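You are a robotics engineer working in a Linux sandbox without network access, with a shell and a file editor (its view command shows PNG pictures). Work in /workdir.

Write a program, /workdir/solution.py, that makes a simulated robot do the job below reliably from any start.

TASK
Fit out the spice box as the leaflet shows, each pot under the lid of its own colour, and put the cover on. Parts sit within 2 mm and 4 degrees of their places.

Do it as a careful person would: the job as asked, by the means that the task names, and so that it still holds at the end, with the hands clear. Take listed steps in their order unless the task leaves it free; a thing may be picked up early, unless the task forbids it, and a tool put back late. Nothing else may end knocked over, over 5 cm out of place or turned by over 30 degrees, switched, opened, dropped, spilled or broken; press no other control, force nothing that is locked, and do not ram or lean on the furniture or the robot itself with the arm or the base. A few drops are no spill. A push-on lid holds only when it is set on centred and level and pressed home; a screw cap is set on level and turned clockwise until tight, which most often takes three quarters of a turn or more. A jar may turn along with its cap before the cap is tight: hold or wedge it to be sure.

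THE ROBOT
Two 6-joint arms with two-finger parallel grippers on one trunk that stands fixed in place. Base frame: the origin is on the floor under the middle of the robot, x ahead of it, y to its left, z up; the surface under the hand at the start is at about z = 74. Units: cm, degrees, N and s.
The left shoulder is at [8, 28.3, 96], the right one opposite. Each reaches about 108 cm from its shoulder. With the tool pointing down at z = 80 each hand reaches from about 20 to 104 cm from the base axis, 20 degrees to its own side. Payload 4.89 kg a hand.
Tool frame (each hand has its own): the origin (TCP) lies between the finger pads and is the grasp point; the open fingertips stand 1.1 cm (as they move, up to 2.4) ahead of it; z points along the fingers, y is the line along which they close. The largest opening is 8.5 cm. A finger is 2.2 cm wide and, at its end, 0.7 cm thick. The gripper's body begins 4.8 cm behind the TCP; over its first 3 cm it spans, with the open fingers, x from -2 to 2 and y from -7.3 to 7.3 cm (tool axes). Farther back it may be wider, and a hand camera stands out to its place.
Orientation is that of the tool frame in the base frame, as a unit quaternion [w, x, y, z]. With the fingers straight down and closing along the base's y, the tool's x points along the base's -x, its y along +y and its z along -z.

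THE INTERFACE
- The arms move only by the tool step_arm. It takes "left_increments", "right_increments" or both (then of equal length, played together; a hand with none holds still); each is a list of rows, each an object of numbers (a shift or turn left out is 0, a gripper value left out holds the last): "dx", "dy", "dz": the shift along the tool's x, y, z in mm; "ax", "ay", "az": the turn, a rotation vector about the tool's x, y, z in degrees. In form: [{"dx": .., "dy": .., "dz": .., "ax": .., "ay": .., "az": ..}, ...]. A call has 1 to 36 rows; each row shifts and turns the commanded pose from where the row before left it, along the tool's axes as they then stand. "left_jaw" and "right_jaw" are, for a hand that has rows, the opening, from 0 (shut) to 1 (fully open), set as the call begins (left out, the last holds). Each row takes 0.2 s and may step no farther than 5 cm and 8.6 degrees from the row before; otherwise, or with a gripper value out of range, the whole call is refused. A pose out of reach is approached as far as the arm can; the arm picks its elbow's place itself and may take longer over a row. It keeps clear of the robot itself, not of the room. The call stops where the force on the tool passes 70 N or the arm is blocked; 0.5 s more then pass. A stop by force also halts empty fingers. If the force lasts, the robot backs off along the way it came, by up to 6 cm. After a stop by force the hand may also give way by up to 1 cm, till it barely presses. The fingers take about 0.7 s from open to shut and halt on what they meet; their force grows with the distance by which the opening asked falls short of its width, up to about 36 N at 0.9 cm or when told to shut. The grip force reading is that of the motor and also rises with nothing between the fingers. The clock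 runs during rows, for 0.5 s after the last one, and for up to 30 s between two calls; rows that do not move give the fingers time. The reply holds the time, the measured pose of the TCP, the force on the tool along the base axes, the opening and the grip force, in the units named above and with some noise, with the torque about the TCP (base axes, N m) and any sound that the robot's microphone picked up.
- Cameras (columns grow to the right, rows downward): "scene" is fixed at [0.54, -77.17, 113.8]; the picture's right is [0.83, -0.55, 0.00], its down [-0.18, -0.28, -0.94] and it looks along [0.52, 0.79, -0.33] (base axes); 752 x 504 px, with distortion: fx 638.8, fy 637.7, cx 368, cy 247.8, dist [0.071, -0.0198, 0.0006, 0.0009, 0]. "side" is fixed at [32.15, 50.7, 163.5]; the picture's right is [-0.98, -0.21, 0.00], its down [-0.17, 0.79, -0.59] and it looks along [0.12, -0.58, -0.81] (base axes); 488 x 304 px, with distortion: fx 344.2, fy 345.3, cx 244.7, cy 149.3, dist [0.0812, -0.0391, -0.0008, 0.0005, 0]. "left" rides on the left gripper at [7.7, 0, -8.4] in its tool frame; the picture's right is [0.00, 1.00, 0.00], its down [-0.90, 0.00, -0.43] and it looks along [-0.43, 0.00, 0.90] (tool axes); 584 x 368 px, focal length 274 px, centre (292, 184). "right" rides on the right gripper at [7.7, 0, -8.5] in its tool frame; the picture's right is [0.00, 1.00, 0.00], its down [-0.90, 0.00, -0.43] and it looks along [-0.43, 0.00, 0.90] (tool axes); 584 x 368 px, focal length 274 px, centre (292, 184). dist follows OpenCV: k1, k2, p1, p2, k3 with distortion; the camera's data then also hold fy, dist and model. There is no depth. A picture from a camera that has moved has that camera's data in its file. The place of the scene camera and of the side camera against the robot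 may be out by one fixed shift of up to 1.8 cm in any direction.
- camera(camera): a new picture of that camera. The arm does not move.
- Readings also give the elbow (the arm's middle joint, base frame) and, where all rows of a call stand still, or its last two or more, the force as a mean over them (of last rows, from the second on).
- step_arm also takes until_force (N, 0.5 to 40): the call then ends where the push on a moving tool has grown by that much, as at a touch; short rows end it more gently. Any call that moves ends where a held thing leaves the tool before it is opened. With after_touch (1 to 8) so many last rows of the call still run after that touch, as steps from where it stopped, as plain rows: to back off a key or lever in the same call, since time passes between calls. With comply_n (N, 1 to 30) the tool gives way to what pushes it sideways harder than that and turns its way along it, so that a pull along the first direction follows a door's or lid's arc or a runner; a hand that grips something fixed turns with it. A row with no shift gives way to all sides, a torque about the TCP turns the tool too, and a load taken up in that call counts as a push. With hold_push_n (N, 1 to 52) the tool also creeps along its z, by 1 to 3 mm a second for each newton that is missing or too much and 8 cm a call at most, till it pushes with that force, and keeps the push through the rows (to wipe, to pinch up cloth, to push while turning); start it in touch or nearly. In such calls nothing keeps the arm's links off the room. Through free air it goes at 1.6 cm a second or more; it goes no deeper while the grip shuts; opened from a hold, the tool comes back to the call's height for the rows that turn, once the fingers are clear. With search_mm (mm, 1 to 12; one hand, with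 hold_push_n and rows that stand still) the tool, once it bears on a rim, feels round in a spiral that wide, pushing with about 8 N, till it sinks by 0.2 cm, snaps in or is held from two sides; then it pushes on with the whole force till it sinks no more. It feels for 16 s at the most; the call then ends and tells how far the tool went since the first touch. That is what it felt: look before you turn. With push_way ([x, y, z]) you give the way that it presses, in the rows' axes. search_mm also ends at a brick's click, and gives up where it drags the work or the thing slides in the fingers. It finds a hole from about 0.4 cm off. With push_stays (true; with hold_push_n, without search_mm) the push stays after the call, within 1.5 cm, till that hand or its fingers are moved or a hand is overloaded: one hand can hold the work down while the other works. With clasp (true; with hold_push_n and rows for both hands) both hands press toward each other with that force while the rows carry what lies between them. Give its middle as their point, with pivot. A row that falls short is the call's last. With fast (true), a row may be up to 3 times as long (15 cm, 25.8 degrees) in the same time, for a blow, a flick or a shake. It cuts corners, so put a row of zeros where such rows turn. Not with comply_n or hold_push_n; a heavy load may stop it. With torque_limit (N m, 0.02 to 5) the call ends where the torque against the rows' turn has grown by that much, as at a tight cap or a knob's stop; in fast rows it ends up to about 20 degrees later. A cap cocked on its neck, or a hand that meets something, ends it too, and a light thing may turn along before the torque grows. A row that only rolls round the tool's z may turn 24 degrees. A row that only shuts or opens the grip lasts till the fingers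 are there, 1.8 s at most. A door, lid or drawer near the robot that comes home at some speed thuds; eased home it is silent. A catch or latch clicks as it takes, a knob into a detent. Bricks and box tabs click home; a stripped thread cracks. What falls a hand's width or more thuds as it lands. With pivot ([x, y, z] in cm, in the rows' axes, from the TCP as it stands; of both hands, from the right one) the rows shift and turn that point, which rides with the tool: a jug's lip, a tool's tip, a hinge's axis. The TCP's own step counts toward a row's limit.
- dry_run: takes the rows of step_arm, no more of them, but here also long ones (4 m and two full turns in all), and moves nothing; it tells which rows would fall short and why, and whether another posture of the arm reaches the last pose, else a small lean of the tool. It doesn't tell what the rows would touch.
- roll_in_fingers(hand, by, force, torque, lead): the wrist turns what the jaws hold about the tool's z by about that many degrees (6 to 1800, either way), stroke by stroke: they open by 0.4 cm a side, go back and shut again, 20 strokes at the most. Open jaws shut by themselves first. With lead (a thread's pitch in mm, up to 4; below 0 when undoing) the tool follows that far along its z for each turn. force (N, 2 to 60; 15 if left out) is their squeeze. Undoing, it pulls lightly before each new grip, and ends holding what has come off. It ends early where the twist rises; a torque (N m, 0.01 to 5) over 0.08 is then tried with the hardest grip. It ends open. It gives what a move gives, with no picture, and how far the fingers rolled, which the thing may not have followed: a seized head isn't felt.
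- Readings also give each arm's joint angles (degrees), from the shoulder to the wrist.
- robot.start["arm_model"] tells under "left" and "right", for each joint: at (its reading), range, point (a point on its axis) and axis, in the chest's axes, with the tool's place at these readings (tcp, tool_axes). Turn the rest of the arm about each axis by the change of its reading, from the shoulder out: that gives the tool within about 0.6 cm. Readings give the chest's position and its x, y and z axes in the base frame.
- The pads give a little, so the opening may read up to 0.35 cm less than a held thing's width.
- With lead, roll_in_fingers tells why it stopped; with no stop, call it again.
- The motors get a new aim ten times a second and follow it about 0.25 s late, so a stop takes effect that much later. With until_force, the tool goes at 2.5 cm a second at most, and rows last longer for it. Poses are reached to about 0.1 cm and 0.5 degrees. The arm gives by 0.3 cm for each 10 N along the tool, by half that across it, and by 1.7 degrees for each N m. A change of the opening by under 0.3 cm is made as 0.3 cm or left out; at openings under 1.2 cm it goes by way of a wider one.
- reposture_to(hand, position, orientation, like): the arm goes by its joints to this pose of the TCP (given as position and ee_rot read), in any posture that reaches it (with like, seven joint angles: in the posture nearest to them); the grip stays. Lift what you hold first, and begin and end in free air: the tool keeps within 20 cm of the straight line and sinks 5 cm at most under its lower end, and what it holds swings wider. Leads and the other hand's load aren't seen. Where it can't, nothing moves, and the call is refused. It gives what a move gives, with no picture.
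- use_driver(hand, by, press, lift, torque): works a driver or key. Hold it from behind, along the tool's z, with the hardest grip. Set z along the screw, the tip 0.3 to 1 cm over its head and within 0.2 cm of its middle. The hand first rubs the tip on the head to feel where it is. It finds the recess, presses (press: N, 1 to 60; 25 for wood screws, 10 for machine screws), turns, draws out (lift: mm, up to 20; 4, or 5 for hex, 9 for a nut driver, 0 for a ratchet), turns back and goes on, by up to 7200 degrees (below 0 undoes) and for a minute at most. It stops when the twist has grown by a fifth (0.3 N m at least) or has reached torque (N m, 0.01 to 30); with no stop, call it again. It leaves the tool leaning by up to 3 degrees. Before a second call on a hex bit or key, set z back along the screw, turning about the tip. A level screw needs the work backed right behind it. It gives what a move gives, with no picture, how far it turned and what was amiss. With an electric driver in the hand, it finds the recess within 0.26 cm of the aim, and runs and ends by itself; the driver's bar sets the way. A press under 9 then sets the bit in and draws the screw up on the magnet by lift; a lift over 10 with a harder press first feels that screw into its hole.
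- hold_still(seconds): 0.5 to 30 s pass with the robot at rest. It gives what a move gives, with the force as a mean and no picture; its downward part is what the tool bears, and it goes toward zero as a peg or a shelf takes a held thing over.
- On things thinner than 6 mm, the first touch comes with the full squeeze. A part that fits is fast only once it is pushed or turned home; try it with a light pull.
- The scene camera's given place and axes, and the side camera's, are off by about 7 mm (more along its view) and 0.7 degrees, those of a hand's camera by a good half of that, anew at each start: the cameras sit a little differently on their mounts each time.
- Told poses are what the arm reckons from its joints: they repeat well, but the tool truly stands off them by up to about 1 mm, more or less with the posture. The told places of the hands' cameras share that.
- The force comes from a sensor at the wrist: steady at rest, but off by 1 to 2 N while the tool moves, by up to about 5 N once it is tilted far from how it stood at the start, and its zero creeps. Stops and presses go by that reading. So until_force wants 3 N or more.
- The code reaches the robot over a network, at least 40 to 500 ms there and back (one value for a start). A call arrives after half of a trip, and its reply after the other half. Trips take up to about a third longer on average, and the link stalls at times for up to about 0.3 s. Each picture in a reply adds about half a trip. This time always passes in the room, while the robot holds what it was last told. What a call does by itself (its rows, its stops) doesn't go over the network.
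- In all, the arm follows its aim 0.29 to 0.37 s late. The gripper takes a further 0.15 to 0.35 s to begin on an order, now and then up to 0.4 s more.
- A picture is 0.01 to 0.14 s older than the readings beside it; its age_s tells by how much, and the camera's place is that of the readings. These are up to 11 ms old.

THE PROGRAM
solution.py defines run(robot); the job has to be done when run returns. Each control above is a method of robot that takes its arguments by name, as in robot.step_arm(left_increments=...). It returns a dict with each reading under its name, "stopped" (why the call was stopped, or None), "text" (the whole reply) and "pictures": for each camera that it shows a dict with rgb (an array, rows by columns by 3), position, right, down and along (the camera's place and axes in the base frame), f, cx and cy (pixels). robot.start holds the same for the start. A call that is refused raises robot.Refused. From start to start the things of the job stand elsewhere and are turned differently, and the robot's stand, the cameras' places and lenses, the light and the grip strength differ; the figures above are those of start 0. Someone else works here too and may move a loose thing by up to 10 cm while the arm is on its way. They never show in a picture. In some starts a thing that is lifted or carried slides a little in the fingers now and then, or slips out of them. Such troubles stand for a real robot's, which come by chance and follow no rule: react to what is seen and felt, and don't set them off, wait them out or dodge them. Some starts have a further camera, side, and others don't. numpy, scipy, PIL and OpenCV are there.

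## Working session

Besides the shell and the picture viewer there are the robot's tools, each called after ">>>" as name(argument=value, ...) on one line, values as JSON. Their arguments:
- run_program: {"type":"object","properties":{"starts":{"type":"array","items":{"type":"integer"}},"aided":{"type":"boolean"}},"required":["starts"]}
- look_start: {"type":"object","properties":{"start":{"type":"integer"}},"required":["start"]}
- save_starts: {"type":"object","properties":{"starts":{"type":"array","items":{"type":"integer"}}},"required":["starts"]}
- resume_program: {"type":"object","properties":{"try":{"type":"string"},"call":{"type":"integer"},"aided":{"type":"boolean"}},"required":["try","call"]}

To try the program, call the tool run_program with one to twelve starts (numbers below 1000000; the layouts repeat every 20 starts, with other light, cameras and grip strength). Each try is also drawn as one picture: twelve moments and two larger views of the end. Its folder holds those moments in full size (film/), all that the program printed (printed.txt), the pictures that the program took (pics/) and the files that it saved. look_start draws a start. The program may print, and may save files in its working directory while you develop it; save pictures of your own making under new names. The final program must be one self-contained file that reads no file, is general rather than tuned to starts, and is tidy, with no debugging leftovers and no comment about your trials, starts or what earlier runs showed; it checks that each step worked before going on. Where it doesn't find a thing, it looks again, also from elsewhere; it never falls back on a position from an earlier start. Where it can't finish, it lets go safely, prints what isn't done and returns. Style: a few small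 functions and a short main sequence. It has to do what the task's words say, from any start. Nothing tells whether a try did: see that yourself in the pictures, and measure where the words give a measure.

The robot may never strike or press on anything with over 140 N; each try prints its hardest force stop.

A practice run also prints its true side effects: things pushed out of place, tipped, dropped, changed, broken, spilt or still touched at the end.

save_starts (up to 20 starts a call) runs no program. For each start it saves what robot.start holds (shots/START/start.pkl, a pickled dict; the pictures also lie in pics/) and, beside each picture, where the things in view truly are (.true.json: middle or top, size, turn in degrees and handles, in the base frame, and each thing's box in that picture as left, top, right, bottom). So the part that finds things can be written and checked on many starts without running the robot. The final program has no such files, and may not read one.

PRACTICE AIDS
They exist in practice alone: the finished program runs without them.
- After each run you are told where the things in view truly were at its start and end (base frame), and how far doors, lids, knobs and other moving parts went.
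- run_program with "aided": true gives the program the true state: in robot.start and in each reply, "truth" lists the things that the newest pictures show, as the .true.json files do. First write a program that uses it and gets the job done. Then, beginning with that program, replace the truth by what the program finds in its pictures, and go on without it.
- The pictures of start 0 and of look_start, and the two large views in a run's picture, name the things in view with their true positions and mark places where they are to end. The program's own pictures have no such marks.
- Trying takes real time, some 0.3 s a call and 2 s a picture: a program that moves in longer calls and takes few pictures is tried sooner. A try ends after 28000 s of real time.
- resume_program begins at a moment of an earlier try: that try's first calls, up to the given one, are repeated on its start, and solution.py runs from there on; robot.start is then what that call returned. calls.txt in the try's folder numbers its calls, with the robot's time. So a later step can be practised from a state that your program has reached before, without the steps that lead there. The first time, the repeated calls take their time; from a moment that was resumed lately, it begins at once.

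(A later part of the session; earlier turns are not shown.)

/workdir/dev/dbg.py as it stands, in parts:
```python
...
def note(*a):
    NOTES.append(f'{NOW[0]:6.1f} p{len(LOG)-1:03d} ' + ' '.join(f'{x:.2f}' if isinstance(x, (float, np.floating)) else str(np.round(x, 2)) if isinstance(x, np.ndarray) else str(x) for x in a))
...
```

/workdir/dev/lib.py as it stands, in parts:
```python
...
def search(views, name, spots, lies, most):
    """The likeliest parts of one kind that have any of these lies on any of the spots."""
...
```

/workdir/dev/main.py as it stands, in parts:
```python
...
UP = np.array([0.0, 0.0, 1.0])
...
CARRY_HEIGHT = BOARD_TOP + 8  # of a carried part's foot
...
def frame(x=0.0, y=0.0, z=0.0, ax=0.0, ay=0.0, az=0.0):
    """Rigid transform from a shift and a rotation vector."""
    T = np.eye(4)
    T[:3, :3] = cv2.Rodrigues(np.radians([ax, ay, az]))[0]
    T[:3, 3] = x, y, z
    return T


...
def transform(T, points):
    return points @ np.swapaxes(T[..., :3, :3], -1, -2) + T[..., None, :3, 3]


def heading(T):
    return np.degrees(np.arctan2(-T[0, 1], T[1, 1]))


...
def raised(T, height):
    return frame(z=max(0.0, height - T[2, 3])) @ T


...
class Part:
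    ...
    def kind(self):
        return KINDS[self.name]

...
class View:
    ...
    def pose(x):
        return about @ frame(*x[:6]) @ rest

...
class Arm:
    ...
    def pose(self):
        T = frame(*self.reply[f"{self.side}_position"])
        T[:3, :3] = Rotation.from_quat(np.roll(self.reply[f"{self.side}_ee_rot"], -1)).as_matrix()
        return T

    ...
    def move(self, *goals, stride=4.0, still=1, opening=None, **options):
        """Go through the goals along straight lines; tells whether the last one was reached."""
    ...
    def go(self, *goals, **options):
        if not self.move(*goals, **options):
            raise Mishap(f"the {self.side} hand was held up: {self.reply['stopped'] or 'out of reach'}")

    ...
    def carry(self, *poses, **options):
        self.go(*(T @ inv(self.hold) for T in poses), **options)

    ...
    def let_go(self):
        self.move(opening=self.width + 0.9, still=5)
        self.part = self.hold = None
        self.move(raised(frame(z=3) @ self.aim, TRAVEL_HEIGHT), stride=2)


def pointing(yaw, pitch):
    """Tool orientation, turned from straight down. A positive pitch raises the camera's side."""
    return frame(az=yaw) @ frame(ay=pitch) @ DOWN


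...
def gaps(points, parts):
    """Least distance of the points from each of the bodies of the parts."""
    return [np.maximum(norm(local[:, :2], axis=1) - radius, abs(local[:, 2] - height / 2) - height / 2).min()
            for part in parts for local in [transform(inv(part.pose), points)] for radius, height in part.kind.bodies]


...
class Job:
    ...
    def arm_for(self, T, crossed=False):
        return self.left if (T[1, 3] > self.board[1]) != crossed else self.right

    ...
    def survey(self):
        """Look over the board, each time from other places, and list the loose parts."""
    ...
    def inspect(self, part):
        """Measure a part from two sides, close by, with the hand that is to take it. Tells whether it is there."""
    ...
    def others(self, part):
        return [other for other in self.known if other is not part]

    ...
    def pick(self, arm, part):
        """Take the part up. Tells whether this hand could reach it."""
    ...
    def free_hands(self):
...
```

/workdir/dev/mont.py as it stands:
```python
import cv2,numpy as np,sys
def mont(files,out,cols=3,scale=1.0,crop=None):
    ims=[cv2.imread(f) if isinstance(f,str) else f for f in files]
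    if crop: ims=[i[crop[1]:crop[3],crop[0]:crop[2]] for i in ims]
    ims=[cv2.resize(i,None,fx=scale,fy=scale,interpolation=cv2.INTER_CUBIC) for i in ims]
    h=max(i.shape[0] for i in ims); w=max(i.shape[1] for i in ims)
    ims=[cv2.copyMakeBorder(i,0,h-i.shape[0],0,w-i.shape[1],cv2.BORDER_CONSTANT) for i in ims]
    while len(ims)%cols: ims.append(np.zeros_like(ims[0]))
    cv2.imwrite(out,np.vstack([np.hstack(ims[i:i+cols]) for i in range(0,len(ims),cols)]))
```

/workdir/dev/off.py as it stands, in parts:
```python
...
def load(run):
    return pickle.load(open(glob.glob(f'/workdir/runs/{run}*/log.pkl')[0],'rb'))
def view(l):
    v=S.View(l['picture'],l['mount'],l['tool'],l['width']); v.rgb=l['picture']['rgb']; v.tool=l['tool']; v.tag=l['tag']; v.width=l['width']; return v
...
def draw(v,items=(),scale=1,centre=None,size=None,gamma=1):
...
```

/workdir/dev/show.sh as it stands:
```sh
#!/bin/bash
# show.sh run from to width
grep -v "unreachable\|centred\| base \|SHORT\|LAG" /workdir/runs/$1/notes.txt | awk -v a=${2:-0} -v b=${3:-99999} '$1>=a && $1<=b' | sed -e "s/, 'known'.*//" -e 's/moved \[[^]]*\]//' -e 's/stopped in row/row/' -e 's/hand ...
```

```bash
cd /workdir/dev && cat > far.txt <<'E'

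# practice only: the robot itself puts some parts on the bare table behind the board, then does the job
LEAF = {51.5: (85.8, 7.5, -86), 46.5: (83.6, -1.2, -91), 56.5: (89.8, -14.3, -76), 66.5: (97.7, 5.4, -93), 71.5: (200, 0, -90)}
_assemble = Job.assemble
def _put(self, part, Lf, rng):
    r = part.kind.radius
    side = self.arm_for(part.pose).sign
    for _ in range(3000):
        spot = np.r_[self.board + (rng.uniform(16.3 + r, 26), side * rng.uniform(-2, 34)), 74.0]
        if r > 3 and norm(spot[:2] - part.pose[:2, 3]) > 19: continue
        q = transform(Lf, spot[None])[0]
        if spot[0] > 92: continue
        if not (q[0] < -9.65 - r - 1.2 or abs(q[1]) > 21 + r + 9): continue
        if min(gaps(spot[None] + 1.2 * UP, self.others(part))) < r + 4: continue
        break
    else:
        return note('NOSPOT', part.name)
    if not self.inspect(part) or not self.pick(self.arm, part):
        return
    arm = self.arm
    T = frame(*spot) @ pointing(0, 0) @ arm.hold
    T[:3, :3] = frame(az=heading(T))[:3, :3]; T[:3, 3] = spot
    mid = raised(T, CARRY_HEIGHT).copy(); mid[0, 3] = self.board[0] + 8
    arm.carry(raised(arm.pose @ arm.hold, CARRY_HEIGHT), mid, raised(T, CARRY_HEIGHT - 2), frame(z=1.5) @ T, stride=2)
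    arm.move(frame(z=-2.5) @ arm.aim, stride=0.2, until_force=4)
    part.pose = T
    arm.let_go()
    arm.go(frame(x=self.board[0] + 8 - arm.aim[0, 3]) @ arm.aim)
    note('PUT', part.name, spot)
def _as(self):
    lx, ly, yaw = LEAF[min(LEAF, key=lambda x: abs(x - self.board[0]))]
    Lf = inv(frame(lx, ly, 0, az=yaw + 90))
    rng = np.random.default_rng(int(self.board[0] * 10))
    for name in ('cover', 'plate', 'lid', 'pot', 'lid', 'pot', 'lid'):
        parts = [p for p in self.loose if p.name == name and p.pose[0, 3] < self.board[0] + 17.5 and p.upright]
        try:
            if parts: _put(self, parts[rng.integers(len(parts))], Lf, rng)
        except Mishap as m:
            note('MISHAP in set-up', m)
            self.free_hands()
            self.survey()
    self.last = None
    self.free_hands()
    note('SET UP')
    self.survey()
    _assemble(self)
Job.assemble = _as
E
cat main.py dbg.py far.txt > ../solution.py
```

```text
(no output)
```

>>> run_program(starts=[62,68,36,55], aided=true)

```text
start 62: the program ran to its end; ended at 2761 s after 1047 calls; force stops 0; side effects: none; picture: runs/027_start62/film.png
truly, at the start (base frame, cm): well plate middle [63.4, 35.7, 76.5], turned -40.0 degrees; red spice pot middle [38.6, -4.4, 77.0], turned -109.0 degrees; red pot lid middle [58.9, 22.2, 76.0], turned 148.0 degrees; green spice pot middle [68.4, 1.6, 76.8], turned 2.0 degrees; green pot lid middle [50.8, -21.2, 76.0], turned -57.0 degrees; blue spice pot middle [42.3, 14.7, 77.0], turned 46.0 degrees; blue pot lid middle [43.1, -33.1, 75.7], turned 2.0 degrees; white spice pot middle [59.6, -11.3, 77.0], turned -86.0 degrees; white pot lid middle [50.2, 34.5, 76.0], turned 70.0 degrees; spice box cover middle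 [65.4, -28.5, 78.2], turned -90.0 degrees; spice box base middle [53.5, 5.0, 76.4], turned -90.0 degrees; spice box leaflet middle [85.8, 7.5, 87.3], turned -86.0 degrees; blue felt board middle [51.5, 5.0, 74.4], turned -90.0 degrees
truly, at the end (base frame, cm): well plate middle [53.5, 5.0, 78.2], turned 0.0 degrees; red spice pot middle [50.4, 8.1, 77.4], turned 81.0 degrees; red pot lid middle [56.7, 8.1, 80.0], turned 148.0 degrees; green spice pot middle [56.6, 1.9, 77.4], turned -45.0 degrees; green pot lid middle [56.6, 1.9, 80.0], turned -58.0 degrees; blue spice pot middle [50.4, 2.0, 77.4], turned 90.0 degrees; blue pot lid middle [50.4, 2.0, 80.0], turned 2.0 degrees; white spice pot middle [56.6, 8.1, 77.4], turned -42.0 degrees; white pot lid middle [50.4, 8.1, 80.0], turned 73.0 degrees; spice box cover middle [53.5, 5.1, 80.7], turned -90.0 degrees; red pill case middle [43.0, 67.5, 74.9], turned 90.0 degrees; brass paperweight middle [52.0, 67.5, 74.8], turned 100.0 degrees; brown mailer right inner wall middle [48.0, 75.4, 74.1], turned to 0.0 degrees (shut 90.0, open 0.0); green trinket case middle [62.0, 71.0, 74.8], turned -96.0 degrees; brown mailer right wall top middle [48.0, 78.5, 74.1], turned to 0.0 degrees (shut 90.0, open 0.0); brown mailer right outer wall middle [48.0, 81.8, 74.1], turned to -0.0 degrees (shut 90.0, open 0.0)
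truly, parts that move: brown mailer right inner wall turns from 90 (shut) to 0 (open) degrees: 0 at the start, 0 to 0 on the way, 0 at the end; brown mailer right wall top turns from 90 (shut) to 0 (open) degrees: 0 at the start, 0 to 0 on the way, 0 at the end; brown mailer right outer wall turns from 90 (shut) to 0 (open) degrees: -0 at the start, -0 to -0 on the way, -0 at the end
the right hand was held up: stopped in row 7 (right hand): the held thing left the tool; the commanded pose is now the measured one; looking again
the pot is not where it was; looking again
the pot has been moved; looking again
the pot is not where it was; looking again
a pot is not to be seen; looking again
the pot is not where it was; looking again
the pot is not where it was; looking again
a pot is not to be seen; looking again
the pot has to be set down first; looking again
the right hand was held up: stopped in row 7 (right hand): the held thing left the tool; the commanded pose is now the measured one; looking again
the pot has to be set down first; looking again
The spice box is fitted out and covered.

start 68: the program ran to its end; ended at 1420 s after 604 calls; force stops 0; side effects: none; picture: runs/027_start68/film.png
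truly, at the start (base frame, cm): well plate middle [49.3, 36.5, 76.5], turned -17.0 degrees; red spice pot middle [29.6, -18.8, 76.8], turned 66.0 degrees; red pot lid middle [31.5, 27.5, 76.0], turned 156.0 degrees; green spice pot middle [44.9, -18.3, 77.0], turned 86.0 degrees; green pot lid middle [31.5, -33.2, 76.0], turned 0.0 degrees; blue spice pot middle [31.1, 16.0, 77.0], turned -77.0 degrees; blue pot lid middle [43.4, -36.6, 76.0], turned 77.0 degrees; white spice pot middle [61.7, 4.7, 77.0], turned -165.0 degrees; white pot lid middle [35.1, 3.4, 76.0], turned -151.0 degrees; spice box cover middle [58.9, -21.3, 78.4], turned 73.0 degrees; spice box leaflet middle [83.6, -1.2, 87.3], turned -91.0 degrees; spice box base middle [48.5, 0.0, 76.4], turned -90.0 degrees; blue felt board middle [46.5, 0.0, 74.4], turned -90.0 degrees
truly, at the end (base frame, cm): well plate middle [48.5, 0.0, 78.2], turned 0.0 degrees; red spice pot middle [51.6, 3.1, 77.4], turned 109.0 degrees; red pot lid middle [51.6, 3.1, 80.0], turned 155.0 degrees; green spice pot middle [51.5, -3.1, 77.4], turned 42.0 degrees; green pot lid middle [51.5, -3.1, 80.0], turned 0.0 degrees; blue spice pot middle [45.4, -3.0, 77.4], turned -32.0 degrees; blue pot lid middle [45.4, -3.0, 80.0], turned 78.0 degrees; white spice pot middle [45.4, 3.2, 77.4], turned 148.0 degrees; white pot lid middle [45.5, 3.2, 80.0], turned -151.0 degrees; spice box cover middle [48.5, 0.0, 80.7], turned 90.0 degrees
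truly, parts that move: brown mailer right inner wall turns from 90 (shut) to 0 (open) degrees: 0 at the start, 0 to 0 on the way, 0 at the end
a pot is not to be seen; looking again
The spice box is fitted out and covered.

start 36: the program ran to its end; ended at 878 s after 399 calls; force stops 0; side effects: none; picture: runs/027_start36/film.png
truly, at the start (base frame, cm): well plate middle [66.7, 26.7, 76.5], turned 35.0 degrees; red spice pot middle [50.1, -27.7, 77.0], turned -75.0 degrees; red pot lid middle [67.6, 7.2, 76.0], turned -135.0 degrees; green spice pot middle [39.5, -5.2, 76.8], turned 136.0 degrees; green pot lid middle [42.2, -14.8, 76.0], turned -161.0 degrees; blue spice pot middle [44.3, 33.0, 76.7], turned -8.0 degrees; blue pot lid middle [64.7, -20.9, 76.0], turned 133.0 degrees; white spice pot middle [58.9, 8.9, 77.0], turned 118.0 degrees; white pot lid middle [52.0, 20.5, 76.0], turned -95.0 degrees; spice box cover middle [59.4, -41.4, 78.4], turned -17.0 degrees; spice box base middle [58.5, -5.0, 76.4], turned -90.0 degrees; blue felt board middle [56.5, -5.0, 74.4], turned -90.0 degrees; spice box leaflet middle [89.8, -14.3, 87.3], turned -76.0 degrees; brass paperweight middle [57.0, 57.5, 74.8], turned 100.0 degrees; red pill case middle [48.0, 57.5, 74.9], turned 90.0 degrees
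truly, at the end (base frame, cm): well plate middle [58.5, -5.0, 78.2], turned 0.0 degrees; red spice pot middle [61.6, -1.9, 77.4], turned -24.0 degrees; red pot lid middle [61.6, -1.8, 80.0], turned -135.0 degrees; green spice pot middle [61.6, -8.1, 77.4], turned 95.0 degrees; green pot lid middle [61.7, -8.0, 80.0], turned -162.0 degrees; blue spice pot middle [55.4, -8.1, 77.4], turned 33.0 degrees; blue pot lid middle [55.4, -8.1, 80.0], turned 132.0 degrees; white spice pot middle [55.4, -1.9, 77.4], turned 72.0 degrees; white pot lid middle [55.4, -1.8, 80.0], turned -95.0 degrees; spice box cover middle [58.5, -5.0, 80.7], turned 0.0 degrees; red pill case middle [48.0, 57.5, 74.9], turned 90.0 degrees; brass paperweight middle [57.0, 57.5, 74.8], turned 100.0 degrees
truly, parts that move: brown mailer right inner wall turns from 90 (shut) to 0 (open) degrees: 0 at the start, 0 to 0 on the way, 0 at the end
The spice box is fitted out and covered.

start 55: the program ran to its end; ended at 803 s after 392 calls; force stops 0; side effects: none; picture: runs/027_start55/film.png
truly, at the start (base frame, cm): well plate middle [75.6, 30.6, 76.5], turned 77.0 degrees; red spice pot middle [50.7, -10.8, 77.0], turned -83.0 degrees; red pot lid middle [57.8, 38.6, 75.6], turned -58.0 degrees; green spice pot middle [56.0, 6.3, 77.0], turned 166.0 degrees; green pot lid middle [79.3, -9.4, 76.0], turned -4.0 degrees; blue spice pot middle [51.8, -0.7, 77.0], turned 14.0 degrees; blue pot lid middle [50.9, -34.1, 76.0], turned -87.0 degrees; white spice pot middle [67.9, -19.4, 77.0], turned 67.0 degrees; white pot lid middle [78.6, 15.3, 76.0], turned -56.0 degrees; spice box cover middle [69.8, -35.9, 78.4], turned -85.0 degrees; brass paperweight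 middle [67.0, 62.5, 74.8], turned 100.0 degrees; red pill case middle [58.0, 62.5, 74.9], turned 90.0 degrees; spice box base middle [68.5, 0.0, 76.4], turned -90.0 degrees; blue felt board middle [66.5, 0.0, 74.4], turned -90.0 degrees; green trinket case middle [77.0, 66.0, 74.8], turned -96.0 degrees; brown mailer right inner wall middle [63.0, 70.3, 74.1], turned to 0.0 degrees (shut 90.0, open 0.0)
truly, at the end (base frame, cm): well plate middle [68.5, 0.0, 78.2], turned 90.0 degrees; red spice pot middle [71.6, 3.2, 77.4], turned -38.0 degrees; red pot lid middle [71.6, 3.2, 80.0], turned 31.0 degrees; green spice pot middle [71.5, -3.0, 77.4], turned 120.0 degrees; green pot lid middle [71.5, -3.1, 80.0], turned -5.0 degrees; blue spice pot middle [65.5, -3.1, 77.4], turned 59.0 degrees; blue pot lid middle [65.5, -3.0, 80.0], turned -87.0 degrees; white spice pot middle [65.4, 3.1, 77.4], turned 21.0 degrees; white pot lid middle [65.4, 3.2, 80.0], turned -57.0 degrees; spice box cover middle [68.5, 0.0, 80.7], turned -90.0 degrees; red pill case middle [58.0, 62.5, 74.9], turned 90.0 degrees; brass paperweight middle [67.0, 62.5, 74.8], turned 100.0 degrees; brown mailer right inner wall middle [63.0, 70.3, 74.1], turned to 0.0 degrees (shut 90.0, open 0.0); brown mailer right front ear middle [54.6, 77.5, 74.1], turned to -0.0 degrees (shut 90.0, open 0.0); brown mailer right wall top middle [63.0, 73.5, 74.1], turned to 0.0 degrees (shut 90.0, open 0.0); brown mailer right outer wall middle [63.0, 76.7, 74.1], turned to -0.0 degrees (shut 90.0, open 0.0)
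truly, parts that move: brown mailer right inner wall turns from 90 (shut) to 0 (open) degrees: 0 at the start, 0 to 0 on the way, 0 at the end; brown mailer right front ear turns from 90 (shut) to 0 (open) degrees: -0 at the start, -0 to -0 on the way, -0 at the end; brown mailer right wall top turns from 90 (shut) to 0 (open) degrees: 0 at the start, 0 to 0 on the way, 0 at the end; brown mailer right outer wall turns from 90 (shut) to 0 (open) degrees: -0 at the start, -0 to -0 on the way, -0 at the end
The spice box is fitted out and covered.
```

```bash
cd /workdir/dev; grep -n "PUT\|SET UP\|NOSPOT\|MISHAP\|STEP" ../runs/027_start62/notes.txt | cut -c1-130 | head -70
```

```text
15: 101.1 p025 NOSPOT cover
16: 101.1 p025 NOSPOT plate
21: 163.2 p028 PUT lid [70.69 21.47 74.  ]
26: 201.2 p031 PUT pot [ 72.27 -13.84  74.  ]
31: 240.3 p034 PUT lid [71.02 10.62 74.  ]
36: 281.8 p037 PUT pot [73.4  -5.51 74.  ]
37: 281.8 p037 NOSPOT lid
38: 295.5 p037 SET UP
49: 338.9 p049 STEP plate None
58: 405.2 p053 STEP plate None
61: 413.0 p055 STEP pot red
69: 444.7 p058 MISHAP the right hand was held up: stopped in row 7 (right hand): the held thing left the tool; the commanded pose 
84: 590.8 p080 STEP pot red
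86: 602.0 p082 MISHAP the pot is not where it was
99: 719.2 p100 STEP pot red
101: 730.3 p102 STEP pot red
110: 776.9 p106 STEP pot red
113: 786.1 p108 STEP pot green
122: 826.9 p112 STEP pot green
125: 833.8 p114 STEP pot blue
134: 881.2 p118 STEP pot blue
137: 890.4 p120 STEP pot white
141: 905.7 p123 MISHAP the pot has been moved
149: 999.4 p137 STEP pot white
151:1010.5 p139 MISHAP the pot is not where it was
183:1388.6 p199 STEP pot white
184:1388.6 p199 MISHAP a pot is not to be seen
194:1492.8 p215 STEP pot white
196:1503.9 p217 MISHAP the pot is not where it was
207:1620.5 p235 STEP pot white
209:1631.8 p237 MISHAP the pot is not where it was
240:1994.9 p297 STEP pot white
241:1994.9 p297 MISHAP a pot is not to be seen
251:2099.2 p313 STEP pot white
256:2123.3 p316 MISHAP the pot has to be set down first
265:2189.4 p328 STEP pot white
272:2248.4 p331 MISHAP the right hand was held up: stopped in row 7 (right hand): the held thing left the tool; the commanded pose
279:2299.3 p343 STEP pot white
284:2355.4 p346 MISHAP the pot has to be set down first
293:2418.8 p358 STEP pot white
302:2485.4 p362 STEP pot white
305:2492.1 p364 STEP lid red
314:2536.6 p368 STEP lid red
317:2543.9 p370 STEP lid green
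326:2590.0 p374 STEP lid green
329:2597.4 p376 STEP lid blue
338:2636.8 p380 STEP lid blue
341:2644.2 p382 STEP lid white
350:2688.2 p386 STEP lid white
353:2695.5 p388 STEP cover None
370:2748.2 p394 STEP cover None
```

```bash
cd /workdir/dev; ./show.sh 027_start62 295 1012 190
```

```text
 295.5 p037 SET UP
 338.9 p049  found plate [63.4 35.7 74.9 0 0 -40] 0.91 None 
 338.9 p049  found pot [42.3 14.7 74.9 0 0 -0] 0.90 [-0.06  0.23 -0.27  0.65] 
 338.9 p049  found pot [67.6 1.5 74.8 0 26 0] 0.81 [-0.17 -0.5  -0.39 -0.37] 
 338.9 p049  found pot [73.5 -5.6 74.1 -0 -0 -0] 0.79 [ 0.62 -0.46  0.54 -0.24] 
 338.9 p049  found cover [65.1 -28.3 74.6 3 3 -0] 0.77 None 
 338.9 p049  found lid [70.6 21.4 73.9 0 1 -0] 0.77 [ 0.07 -0.19  0.01 -0.01] 
 338.9 p049  found pot [72.2 -14.0 74.1 -0 0 0] 0.71 [ 0.14 -0.24 -0.01  0.01] 
 338.9 p049  found lid [50.9 -21.2 74.8 0 -2 0] 0.70 [-0.09 -0.43 -0.08 -0.12] 
 338.9 p049  found lid [43.2 -32.7 74.4 21 -2 -0] 0.68 [ 0.02  0.11 -0.04  0.1 ] 
 338.9 p049  found lid [70.7 10.1 74.2 0 1 1] 0.62 [ 0.51 -0.34  0.13 -0.04] 
 338.9 p049 STEP plate None
 374.0 p051  inspect [63.4 35.7 74.9 0 0 -40] 1.00  plate None
 374.0 p051  way 0.00 0.00 [63.4 35.7 78.6 0 0 0]
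 378.6 p052  pre [0.0 -0.0 -0.0 -0 0 -0] 0.97
 385.0 p052  grip 1.40 35.70 [-0.1, 0.6, 0.2]
 390.5 p053  hold [0.0 -0.1 -0.0 0 0 0] 0.67 1.40
 401.0 p053   down (0, 0) [-0.0 0.0 0.1 -0 0 -0] row 19 (left 
 405.2 p053 STEP plate None
 413.0 p055  inspect [53.6 4.9 76.6 0 -0 -0] 0.69  plate None
 413.0 p055  sits [-0.02 -0.01] 0.04 0.07
 413.0 p055 STEP pot red
 426.9 p057  inspect [73.5 -5.4 73.9 0 -0 0] 0.87  pot [ 0.71 -0.48  0.96 -0.24]
 426.9 p057  way 0.00 0.00 [73.5 -5.4 78.9 0 -0 -0]
 431.6 p058  pre [-0.0 0.0 0.0 0 0 -0] 0.87
 438.4 p058  grip 4.37 34.10 [-0.1, -0.2, 0.5]
 444.7 p058 STOPPED row 7 (right hand): the held thing left the tool; the commanded pose is now the measured one 3.75 [61.8 2.6 87.7 -45 174 -0]
 444.7 p058 MISHAP the right hand was held up: row 7 (right hand): the held thing left the tool; the commanded pose is now the measured one
 539.4 p072  inspect [63.1 -8.8 79.0 -0 179 1] 0.51  pot [ 0.61 -0.21  0.68  0.14]
 554.0 p074  inspect [33.5 8.7 78.6 15 -99 -0] 0.26  pot [ 0.1  -0.17  0.01 -0.03]
 568.7 p076  inspect [63.1 -8.8 78.9 -0 178 2] 0.50  pot [ 0.51 -0.22  0.64  0.11]
 579.8 p078  inspect [63.1 -8.8 79.0 -0 177 2] 0.47  pot [ 0.55 -0.23  0.7   0.11]
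 590.8 p080  inspect [63.1 -8.8 79.0 -0 179 1] 0.54  pot [ 0.52 -0.18  0.68  0.14]
 590.8 p080  found pot [42.3 14.7 74.9 0 0 0] 0.89 [-0.09  0.25 -0.31  0.67] 
 590.8 p080  found cover [65.1 -28.3 74.7 3 3 -0] 0.83 None 
 590.8 p080  found pot [67.8 1.7 74.8 0 23 2] 0.80 [-0.19 -0.49 -0.37 -0.38] 
 590.8 p080  found lid [70.5 21.4 74.0 0 1 0] 0.73 [ 0.06 -0.18  0.01 -0.01] 
 590.8 p080  found lid [50.9 -21.2 74.7 1 -0 0] 0.72 [-0.09 -0.42 -0.08 -0.11] 
 590.8 p080  found pot [72.2 -14.0 74.1 -0 0 0] 0.72 [ 0.14 -0.24 -0.01  0.01] 
 590.8 p080  found lid [70.8 10.3 73.9 -0 0 -0] 0.67 [ 0.5  -0.35  0.15 -0.07] 
 590.8 p080  found lid [43.1 -32.6 74.6 20 0 -0] 0.66 [ 0.02  0.11 -0.04  0.09] 
 590.8 p080  found pot [63.1 -8.8 79.0 -0 179 1] 0.40 [ 0.52 -0.18  0.68  0.14] TIPPED
 590.8 p080 STEP pot red
 602.0 p082  inspect [63.1 -8.8 79.0 -0 -179 -1] 0.48  pot [ 0.5  -0.16  0.77  0.17]
 602.0 p082 MISHAP the pot is not where it was
 693.7 p096  inspect [63.1 -8.7 79.0 0 -179 -0] 0.48  pot [ 0.57 -0.17  0.76  0.15]
 705.0 p098  inspect [63.1 -8.7 79.0 0 179 -3] 0.48  pot [ 0.58 -0.19  0.81  0.18]
 719.2 p100  inspect [77.9 21.6 75.7 6 -0 -2] 0.62  pot [ 0.11 -0.29  0.02 -0.05]
 719.2 p100  found pot [42.3 14.7 74.8 0 0 0] 0.90 [-0.05  0.23 -0.24  0.6 ] 
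 719.2 p100  found cover [65.1 -28.4 74.6 3 3 -0] 0.79 None 
 719.2 p100  found lid [70.5 21.3 74.0 -1 1 0] 0.77 [ 0.06 -0.19  0.01 -0.01] 
 719.2 p100  found pot [67.9 1.5 74.9 -1 22 -2] 0.76 [-0.12 -0.49 -0.3  -0.3 ] 
 719.2 p100  found lid [50.9 -21.2 74.8 0 -0 0] 0.71 [-0.09 -0.42 -0.07 -0.11] 
 719.2 p100  found lid [43.2 -32.7 74.5 21 -1 -0] 0.71 [ 0.02  0.1  -0.03  0.08] 
 719.2 p100  found pot [72.2 -14.0 74.1 -0 0 -0] 0.70 [ 0.14 -0.22 -0.01  0.01] 
 719.2 p100  found lid [70.8 10.3 73.8 -0 -0 0] 0.62 [ 0.5  -0.35  0.18 -0.07] 
 719.2 p100  found pot [77.9 21.6 75.7 6 -0 -2] 0.47 [ 0.11 -0.29  0.02 -0.05] 
 719.2 p100 STEP pot red
 730.3 p102  inspect [77.9 21.5 75.7 5 -0 -1] 0.53  pot [ 0.1  -0.28 -0.05  0.11]
 730.3 p102 STEP pot red
 744.5 p104  inspect [72.2 -13.8 73.9 0 0 -0] 0.78  pot [ 0.16 -0.25  0.01  0.  ]
 744.5 p104  way 0.00 0.00 [72.3 -13.8 78.9 0 0 0]
 748.6 p105  pre [-0.0 0.0 0.0 -0 0 -0] 0.89
 755.0 p105  grip 4.31 37.50 [-0.1, -0.3, 0.3]
 760.3 p106  hold [0.0 -0.1 0.0 0 -0 -0] 0.54 4.31
 772.6 p106   down (0, 0) [0.0 -0.0 -0.1 0 0 -0] row 23 (right 
 776.9 p106 STEP pot red
 786.1 p108  inspect [56.6 8.1 75.3 0 0 44] 0.77  pot [ 0.14 -0.31  0.01 -0.01]
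 786.1 p108  sits [ 0.06 -0.04] -0.08 -0.01
 786.1 p108 STEP pot green
 796.2 p110  inspect [67.8 1.7 74.7 -0 22 -2] 0.85  pot [-0.31 -0.49 -0.82 -0.31]
 796.2 p110  way 0.30 0.30 [69.4 1.7 79.6 0 12 -0]
 800.4 p111  pre [-0.0 0.0 0.0 -0 0 0] 0.92
 807.5 p111  grip 4.40 42.20 [0.7, 0.3, 0.4]
 812.6 p112  hold [0.0 -0.0 0.0 0 0 -1] 0.82 4.40
 822.6 p112   down (0, 0) [0.0 -0.0 -0.0 0 -0 -0] row 22 (right 
 826.9 p112 STEP pot green
 833.8 p114  inspect [56.6 1.8 75.2 -0 0 -46] 0.83  pot [ 0.04 -0.55 -0.13 -0.26]
 833.8 p114  sits [ 0.02 -0.04] -0.08 -0.03
 833.8 p114 STEP pot blue
 847.5 p116  inspect [42.3 14.7 74.9 0 0 0] 0.88  pot [-0.05  0.26 -0.32  0.82]
 847.5 p116  way 0.00 0.00 [42.4 14.6 79.9 0 0 0]
 851.7 p117  pre [0.0 0.0 -0.0 -0 0 -0] 0.75
 858.7 p117  grip 4.37 33.80 [0.1, 0.4, -0.2]
 863.4 p118  hold [0.0 -0.1 0.0 0 1 -0] 0.48 4.37
 877.2 p118   down (0, 0) [0.0 -0.0 0.0 -0 0 0] row 21 (left 
 881.2 p118 STEP pot blue
 890.4 p120  inspect [50.5 1.9 75.3 0 0 45] 0.78  pot [ 0.07 -0.01 -0.07  0.44]
 890.4 p120  sits [0.06 0.01] -0.01 0.03
 890.4 p120 STEP pot white
 900.7 p122  inspect [77.9 21.5 75.7 5 -1 -1] 0.63  pot [ 0.11 -0.24 -0.1   0.25]
 900.7 p122  way 0.00 0.00 [77.8 21.0 80.7 5 -1 -0]
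 905.7 p123  pre [0.0 0.0 -0.0 -0 0 -0] 0.26
 905.7 p123 MISHAP the pot has been moved
 999.4 p137  inspect [63.1 -8.6 78.9 2 178 -1] 0.54  pot [ 0.58 -0.25  0.73  0.08]
 999.4 p137  found cover [65.1 -28.3 74.7 3 3 -0] 0.84 None 
 999.4 p137  found lid [50.9 -21.1 74.8 1 -0 0] 0.77 [-0.09 -0.43 -0.08 -0.11] 
 999.4 p137  found lid [43.2 -32.6 74.4 22 -2 -0] 0.76 [ 0.02  0.1  -0.05  0.11] 
 999.4 p137  found lid [70.6 21.4 73.9 -0 1 -0] 0.73 [ 0.07 -0.19  0.01 -0.01] 
 999.4 p137  found lid [70.8 10.3 73.8 0 1 -0] 0.62 [ 0.51 -0.35  0.17 -0.08] 
 999.4 p137  found pot [63.1 -8.6 78.9 2 178 -1] 0.56 [ 0.58 -0.25  0.73  0.08] TIPPED
 999.4 p137 STEP pot white
1010.5 p139  inspect [63.1 -8.6 78.9 -0 179 -1] 0.52  pot [ 0.63 -0.21  0.78  0.14]
1010.5 p139 MISHAP the pot is not where it was
```

```bash
cd /workdir/dev; cat > w1.py <<'E'
from off import *
L=load('027_start62')
P=lambda *a:S.frame(*a)
ims=[]
for i in (79,80): 
    v=view(L[i]); ims.append(draw(v,[(S.POT,P(63.1,-8.8,79.0,0,179,1))],3,centre=(63.1,-8.8,77),size=130)); ims.append(draw(v,[],3,centre=(63.1,-8.8,77),size=130))
for i in (99,100):
    v=view(L[i]); ims.append(draw(v,[(S.POT,P(77.9,21.6,75.7,6,0,-2))],3,centre=(77.9,21.6,78),size=130)); ims.append(draw(v,[],3,centre=(77.9,21.6,78),size=130))
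mont(ims,'/tmp/a.png',4)
E
python3 w1.py; python3 - <<'E'
import glob,re,numpy as np
from scipy.spatial.transform import Rotation as R
for f in sorted(glob.glob('/workdir/runs/0[12]*/notes.txt')):
    if f.split('/')[3]<'018': continue
    for l in open(f):
        m=re.search(r' inspect \[(.*?)\] ([\d.]+) moved \[.*?\] (pot|lid) (.*)',l)
        if m and m.group(3)=='pot':
            v=np.array(m.group(1).split(),float); z=R.from_rotvec(v[3:],degrees=True).as_matrix()[2,2]
            if z<-0.6: print(f.split('/')[3],l.split()[1] if l[0]==' ' else l.split()[1],v[:3].round(1),round(np.degrees(np.arccos(z))),m.group(2),m.group(4))
E
```

```text
024_start67 p083 [93.8 22.  79.7] 168 0.20 None
027_start62 p072 [63.1 -8.9 79. ] 179 0.51 [ 0.61 -0.21  0.68  0.14]
027_start62 p076 [63.1 -8.9 79. ] 178 0.50 [ 0.51 -0.22  0.64  0.11]
027_start62 p078 [63.1 -8.9 79. ] 177 0.47 [ 0.55 -0.23  0.7   0.11]
027_start62 p080 [63.1 -8.9 79. ] 179 0.54 [ 0.52 -0.18  0.68  0.14]
027_start62 p082 [63.1 -8.9 79.1] 179 0.48 [ 0.5  -0.16  0.77  0.17]
027_start62 p096 [63.2 -8.8 79.1] 179 0.48 [ 0.57 -0.17  0.76  0.15]
027_start62 p098 [63.2 -8.7 79. ] 178 0.48 [ 0.58 -0.19  0.81  0.18]
027_start62 p137 [63.1 -8.7 79. ] 179 0.54 [ 0.58 -0.25  0.73  0.08]
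027_start62 p139 [63.1 -8.7 79. ] 179 0.52 [ 0.63 -0.21  0.78  0.14]
027_start62 p153 [63.1 -8.9 79.1] 178 0.46 [ 0.56 -0.25  0.73  0.18]
027_start62 p155 [63.1 -8.9 79. ] 178 0.49 [ 0.58 -0.2   0.64  0.15]
027_start62 p161 [63.1 -8.8 79.1] 179 0.42 [ 0.58 -0.24  0.66  0.14]
027_start62 p163 [63.1 -8.9 79. ] 178 0.49 [ 0.61 -0.24  0.7   0.12]
027_start62 p165 [63.1 -8.9 79. ] 179 0.51 [ 0.6  -0.23  0.68  0.14]
027_start62 p213 [63.2 -8.7 79. ] 178 0.50 [ 0.57 -0.22  0.81  0.12]
027_start62 p215 [63.2 -8.7 79.1] 178 0.52 [ 0.53 -0.23  0.77  0.16]
027_start62 p217 [63.2 -8.7 79. ] 178 0.48 [ 0.59 -0.17  0.82  0.2 ]
027_start62 p231 [63.1 -8.7 79. ] 178 0.47 [ 0.66 -0.24  0.79  0.08]
027_start62 p233 [63.1 -8.7 79. ] 178 0.50 [ 0.57 -0.29  0.69  0.05]
027_start62 p235 [63.1 -8.7 79. ] 178 0.52 [ 0.54 -0.28  0.69  0.07]
027_start62 p237 [63.1 -8.7 79. ] 177 0.52 [ 0.64 -0.22  0.83  0.12]
027_start62 p251 [63.1 -8.9 79. ] 178 0.43 [ 0.57 -0.23  0.73  0.14]
027_start62 p259 [63.1 -8.9 79. ] 178 0.45 [ 0.6  -0.24  0.73  0.14]
027_start62 p261 [63.1 -8.9 79. ] 179 0.49 [ 0.55 -0.16  0.76  0.18]
027_start62 p263 [63.1 -8.9 79. ] 178 0.49 [ 0.59 -0.22  0.66  0.15]
027_start62 p267 [50.3  1.8 78.9] 159 0.40 [ 0.13 -0.45  0.09 -0.23]
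027_start62 p271 [49.7  5.3 83.9] 129 0.21 [-0.01  0.08  0.08 -0.14]
027_start62 p311 [63.2 -8.7 79. ] 177 0.52 [ 0.59 -0.17  0.82  0.2 ]
027_start62 p313 [63.2 -8.7 79. ] 177 0.54 [ 0.6  -0.18  0.81  0.16]
027_start62 p315 [63.2 -8.7 79. ] 179 0.52 [ 0.53 -0.23  0.79  0.21]
027_start68 p039 [ 29.  -18.7  78.5] 168 0.48 None
027_start68 p092 [68.  20.5 78.1] 148 0.24 [ 0.18 -0.21  0.07 -0.08]
027_start68 p102 [69.6 19.  78.9] 177 0.23 [ 0.04 -0.13  0.02 -0.01]
027_start68 p129 [75.9 -0.4 79. ] 173 0.43 [ 0.04 -0.08  0.03 -0.02]
```

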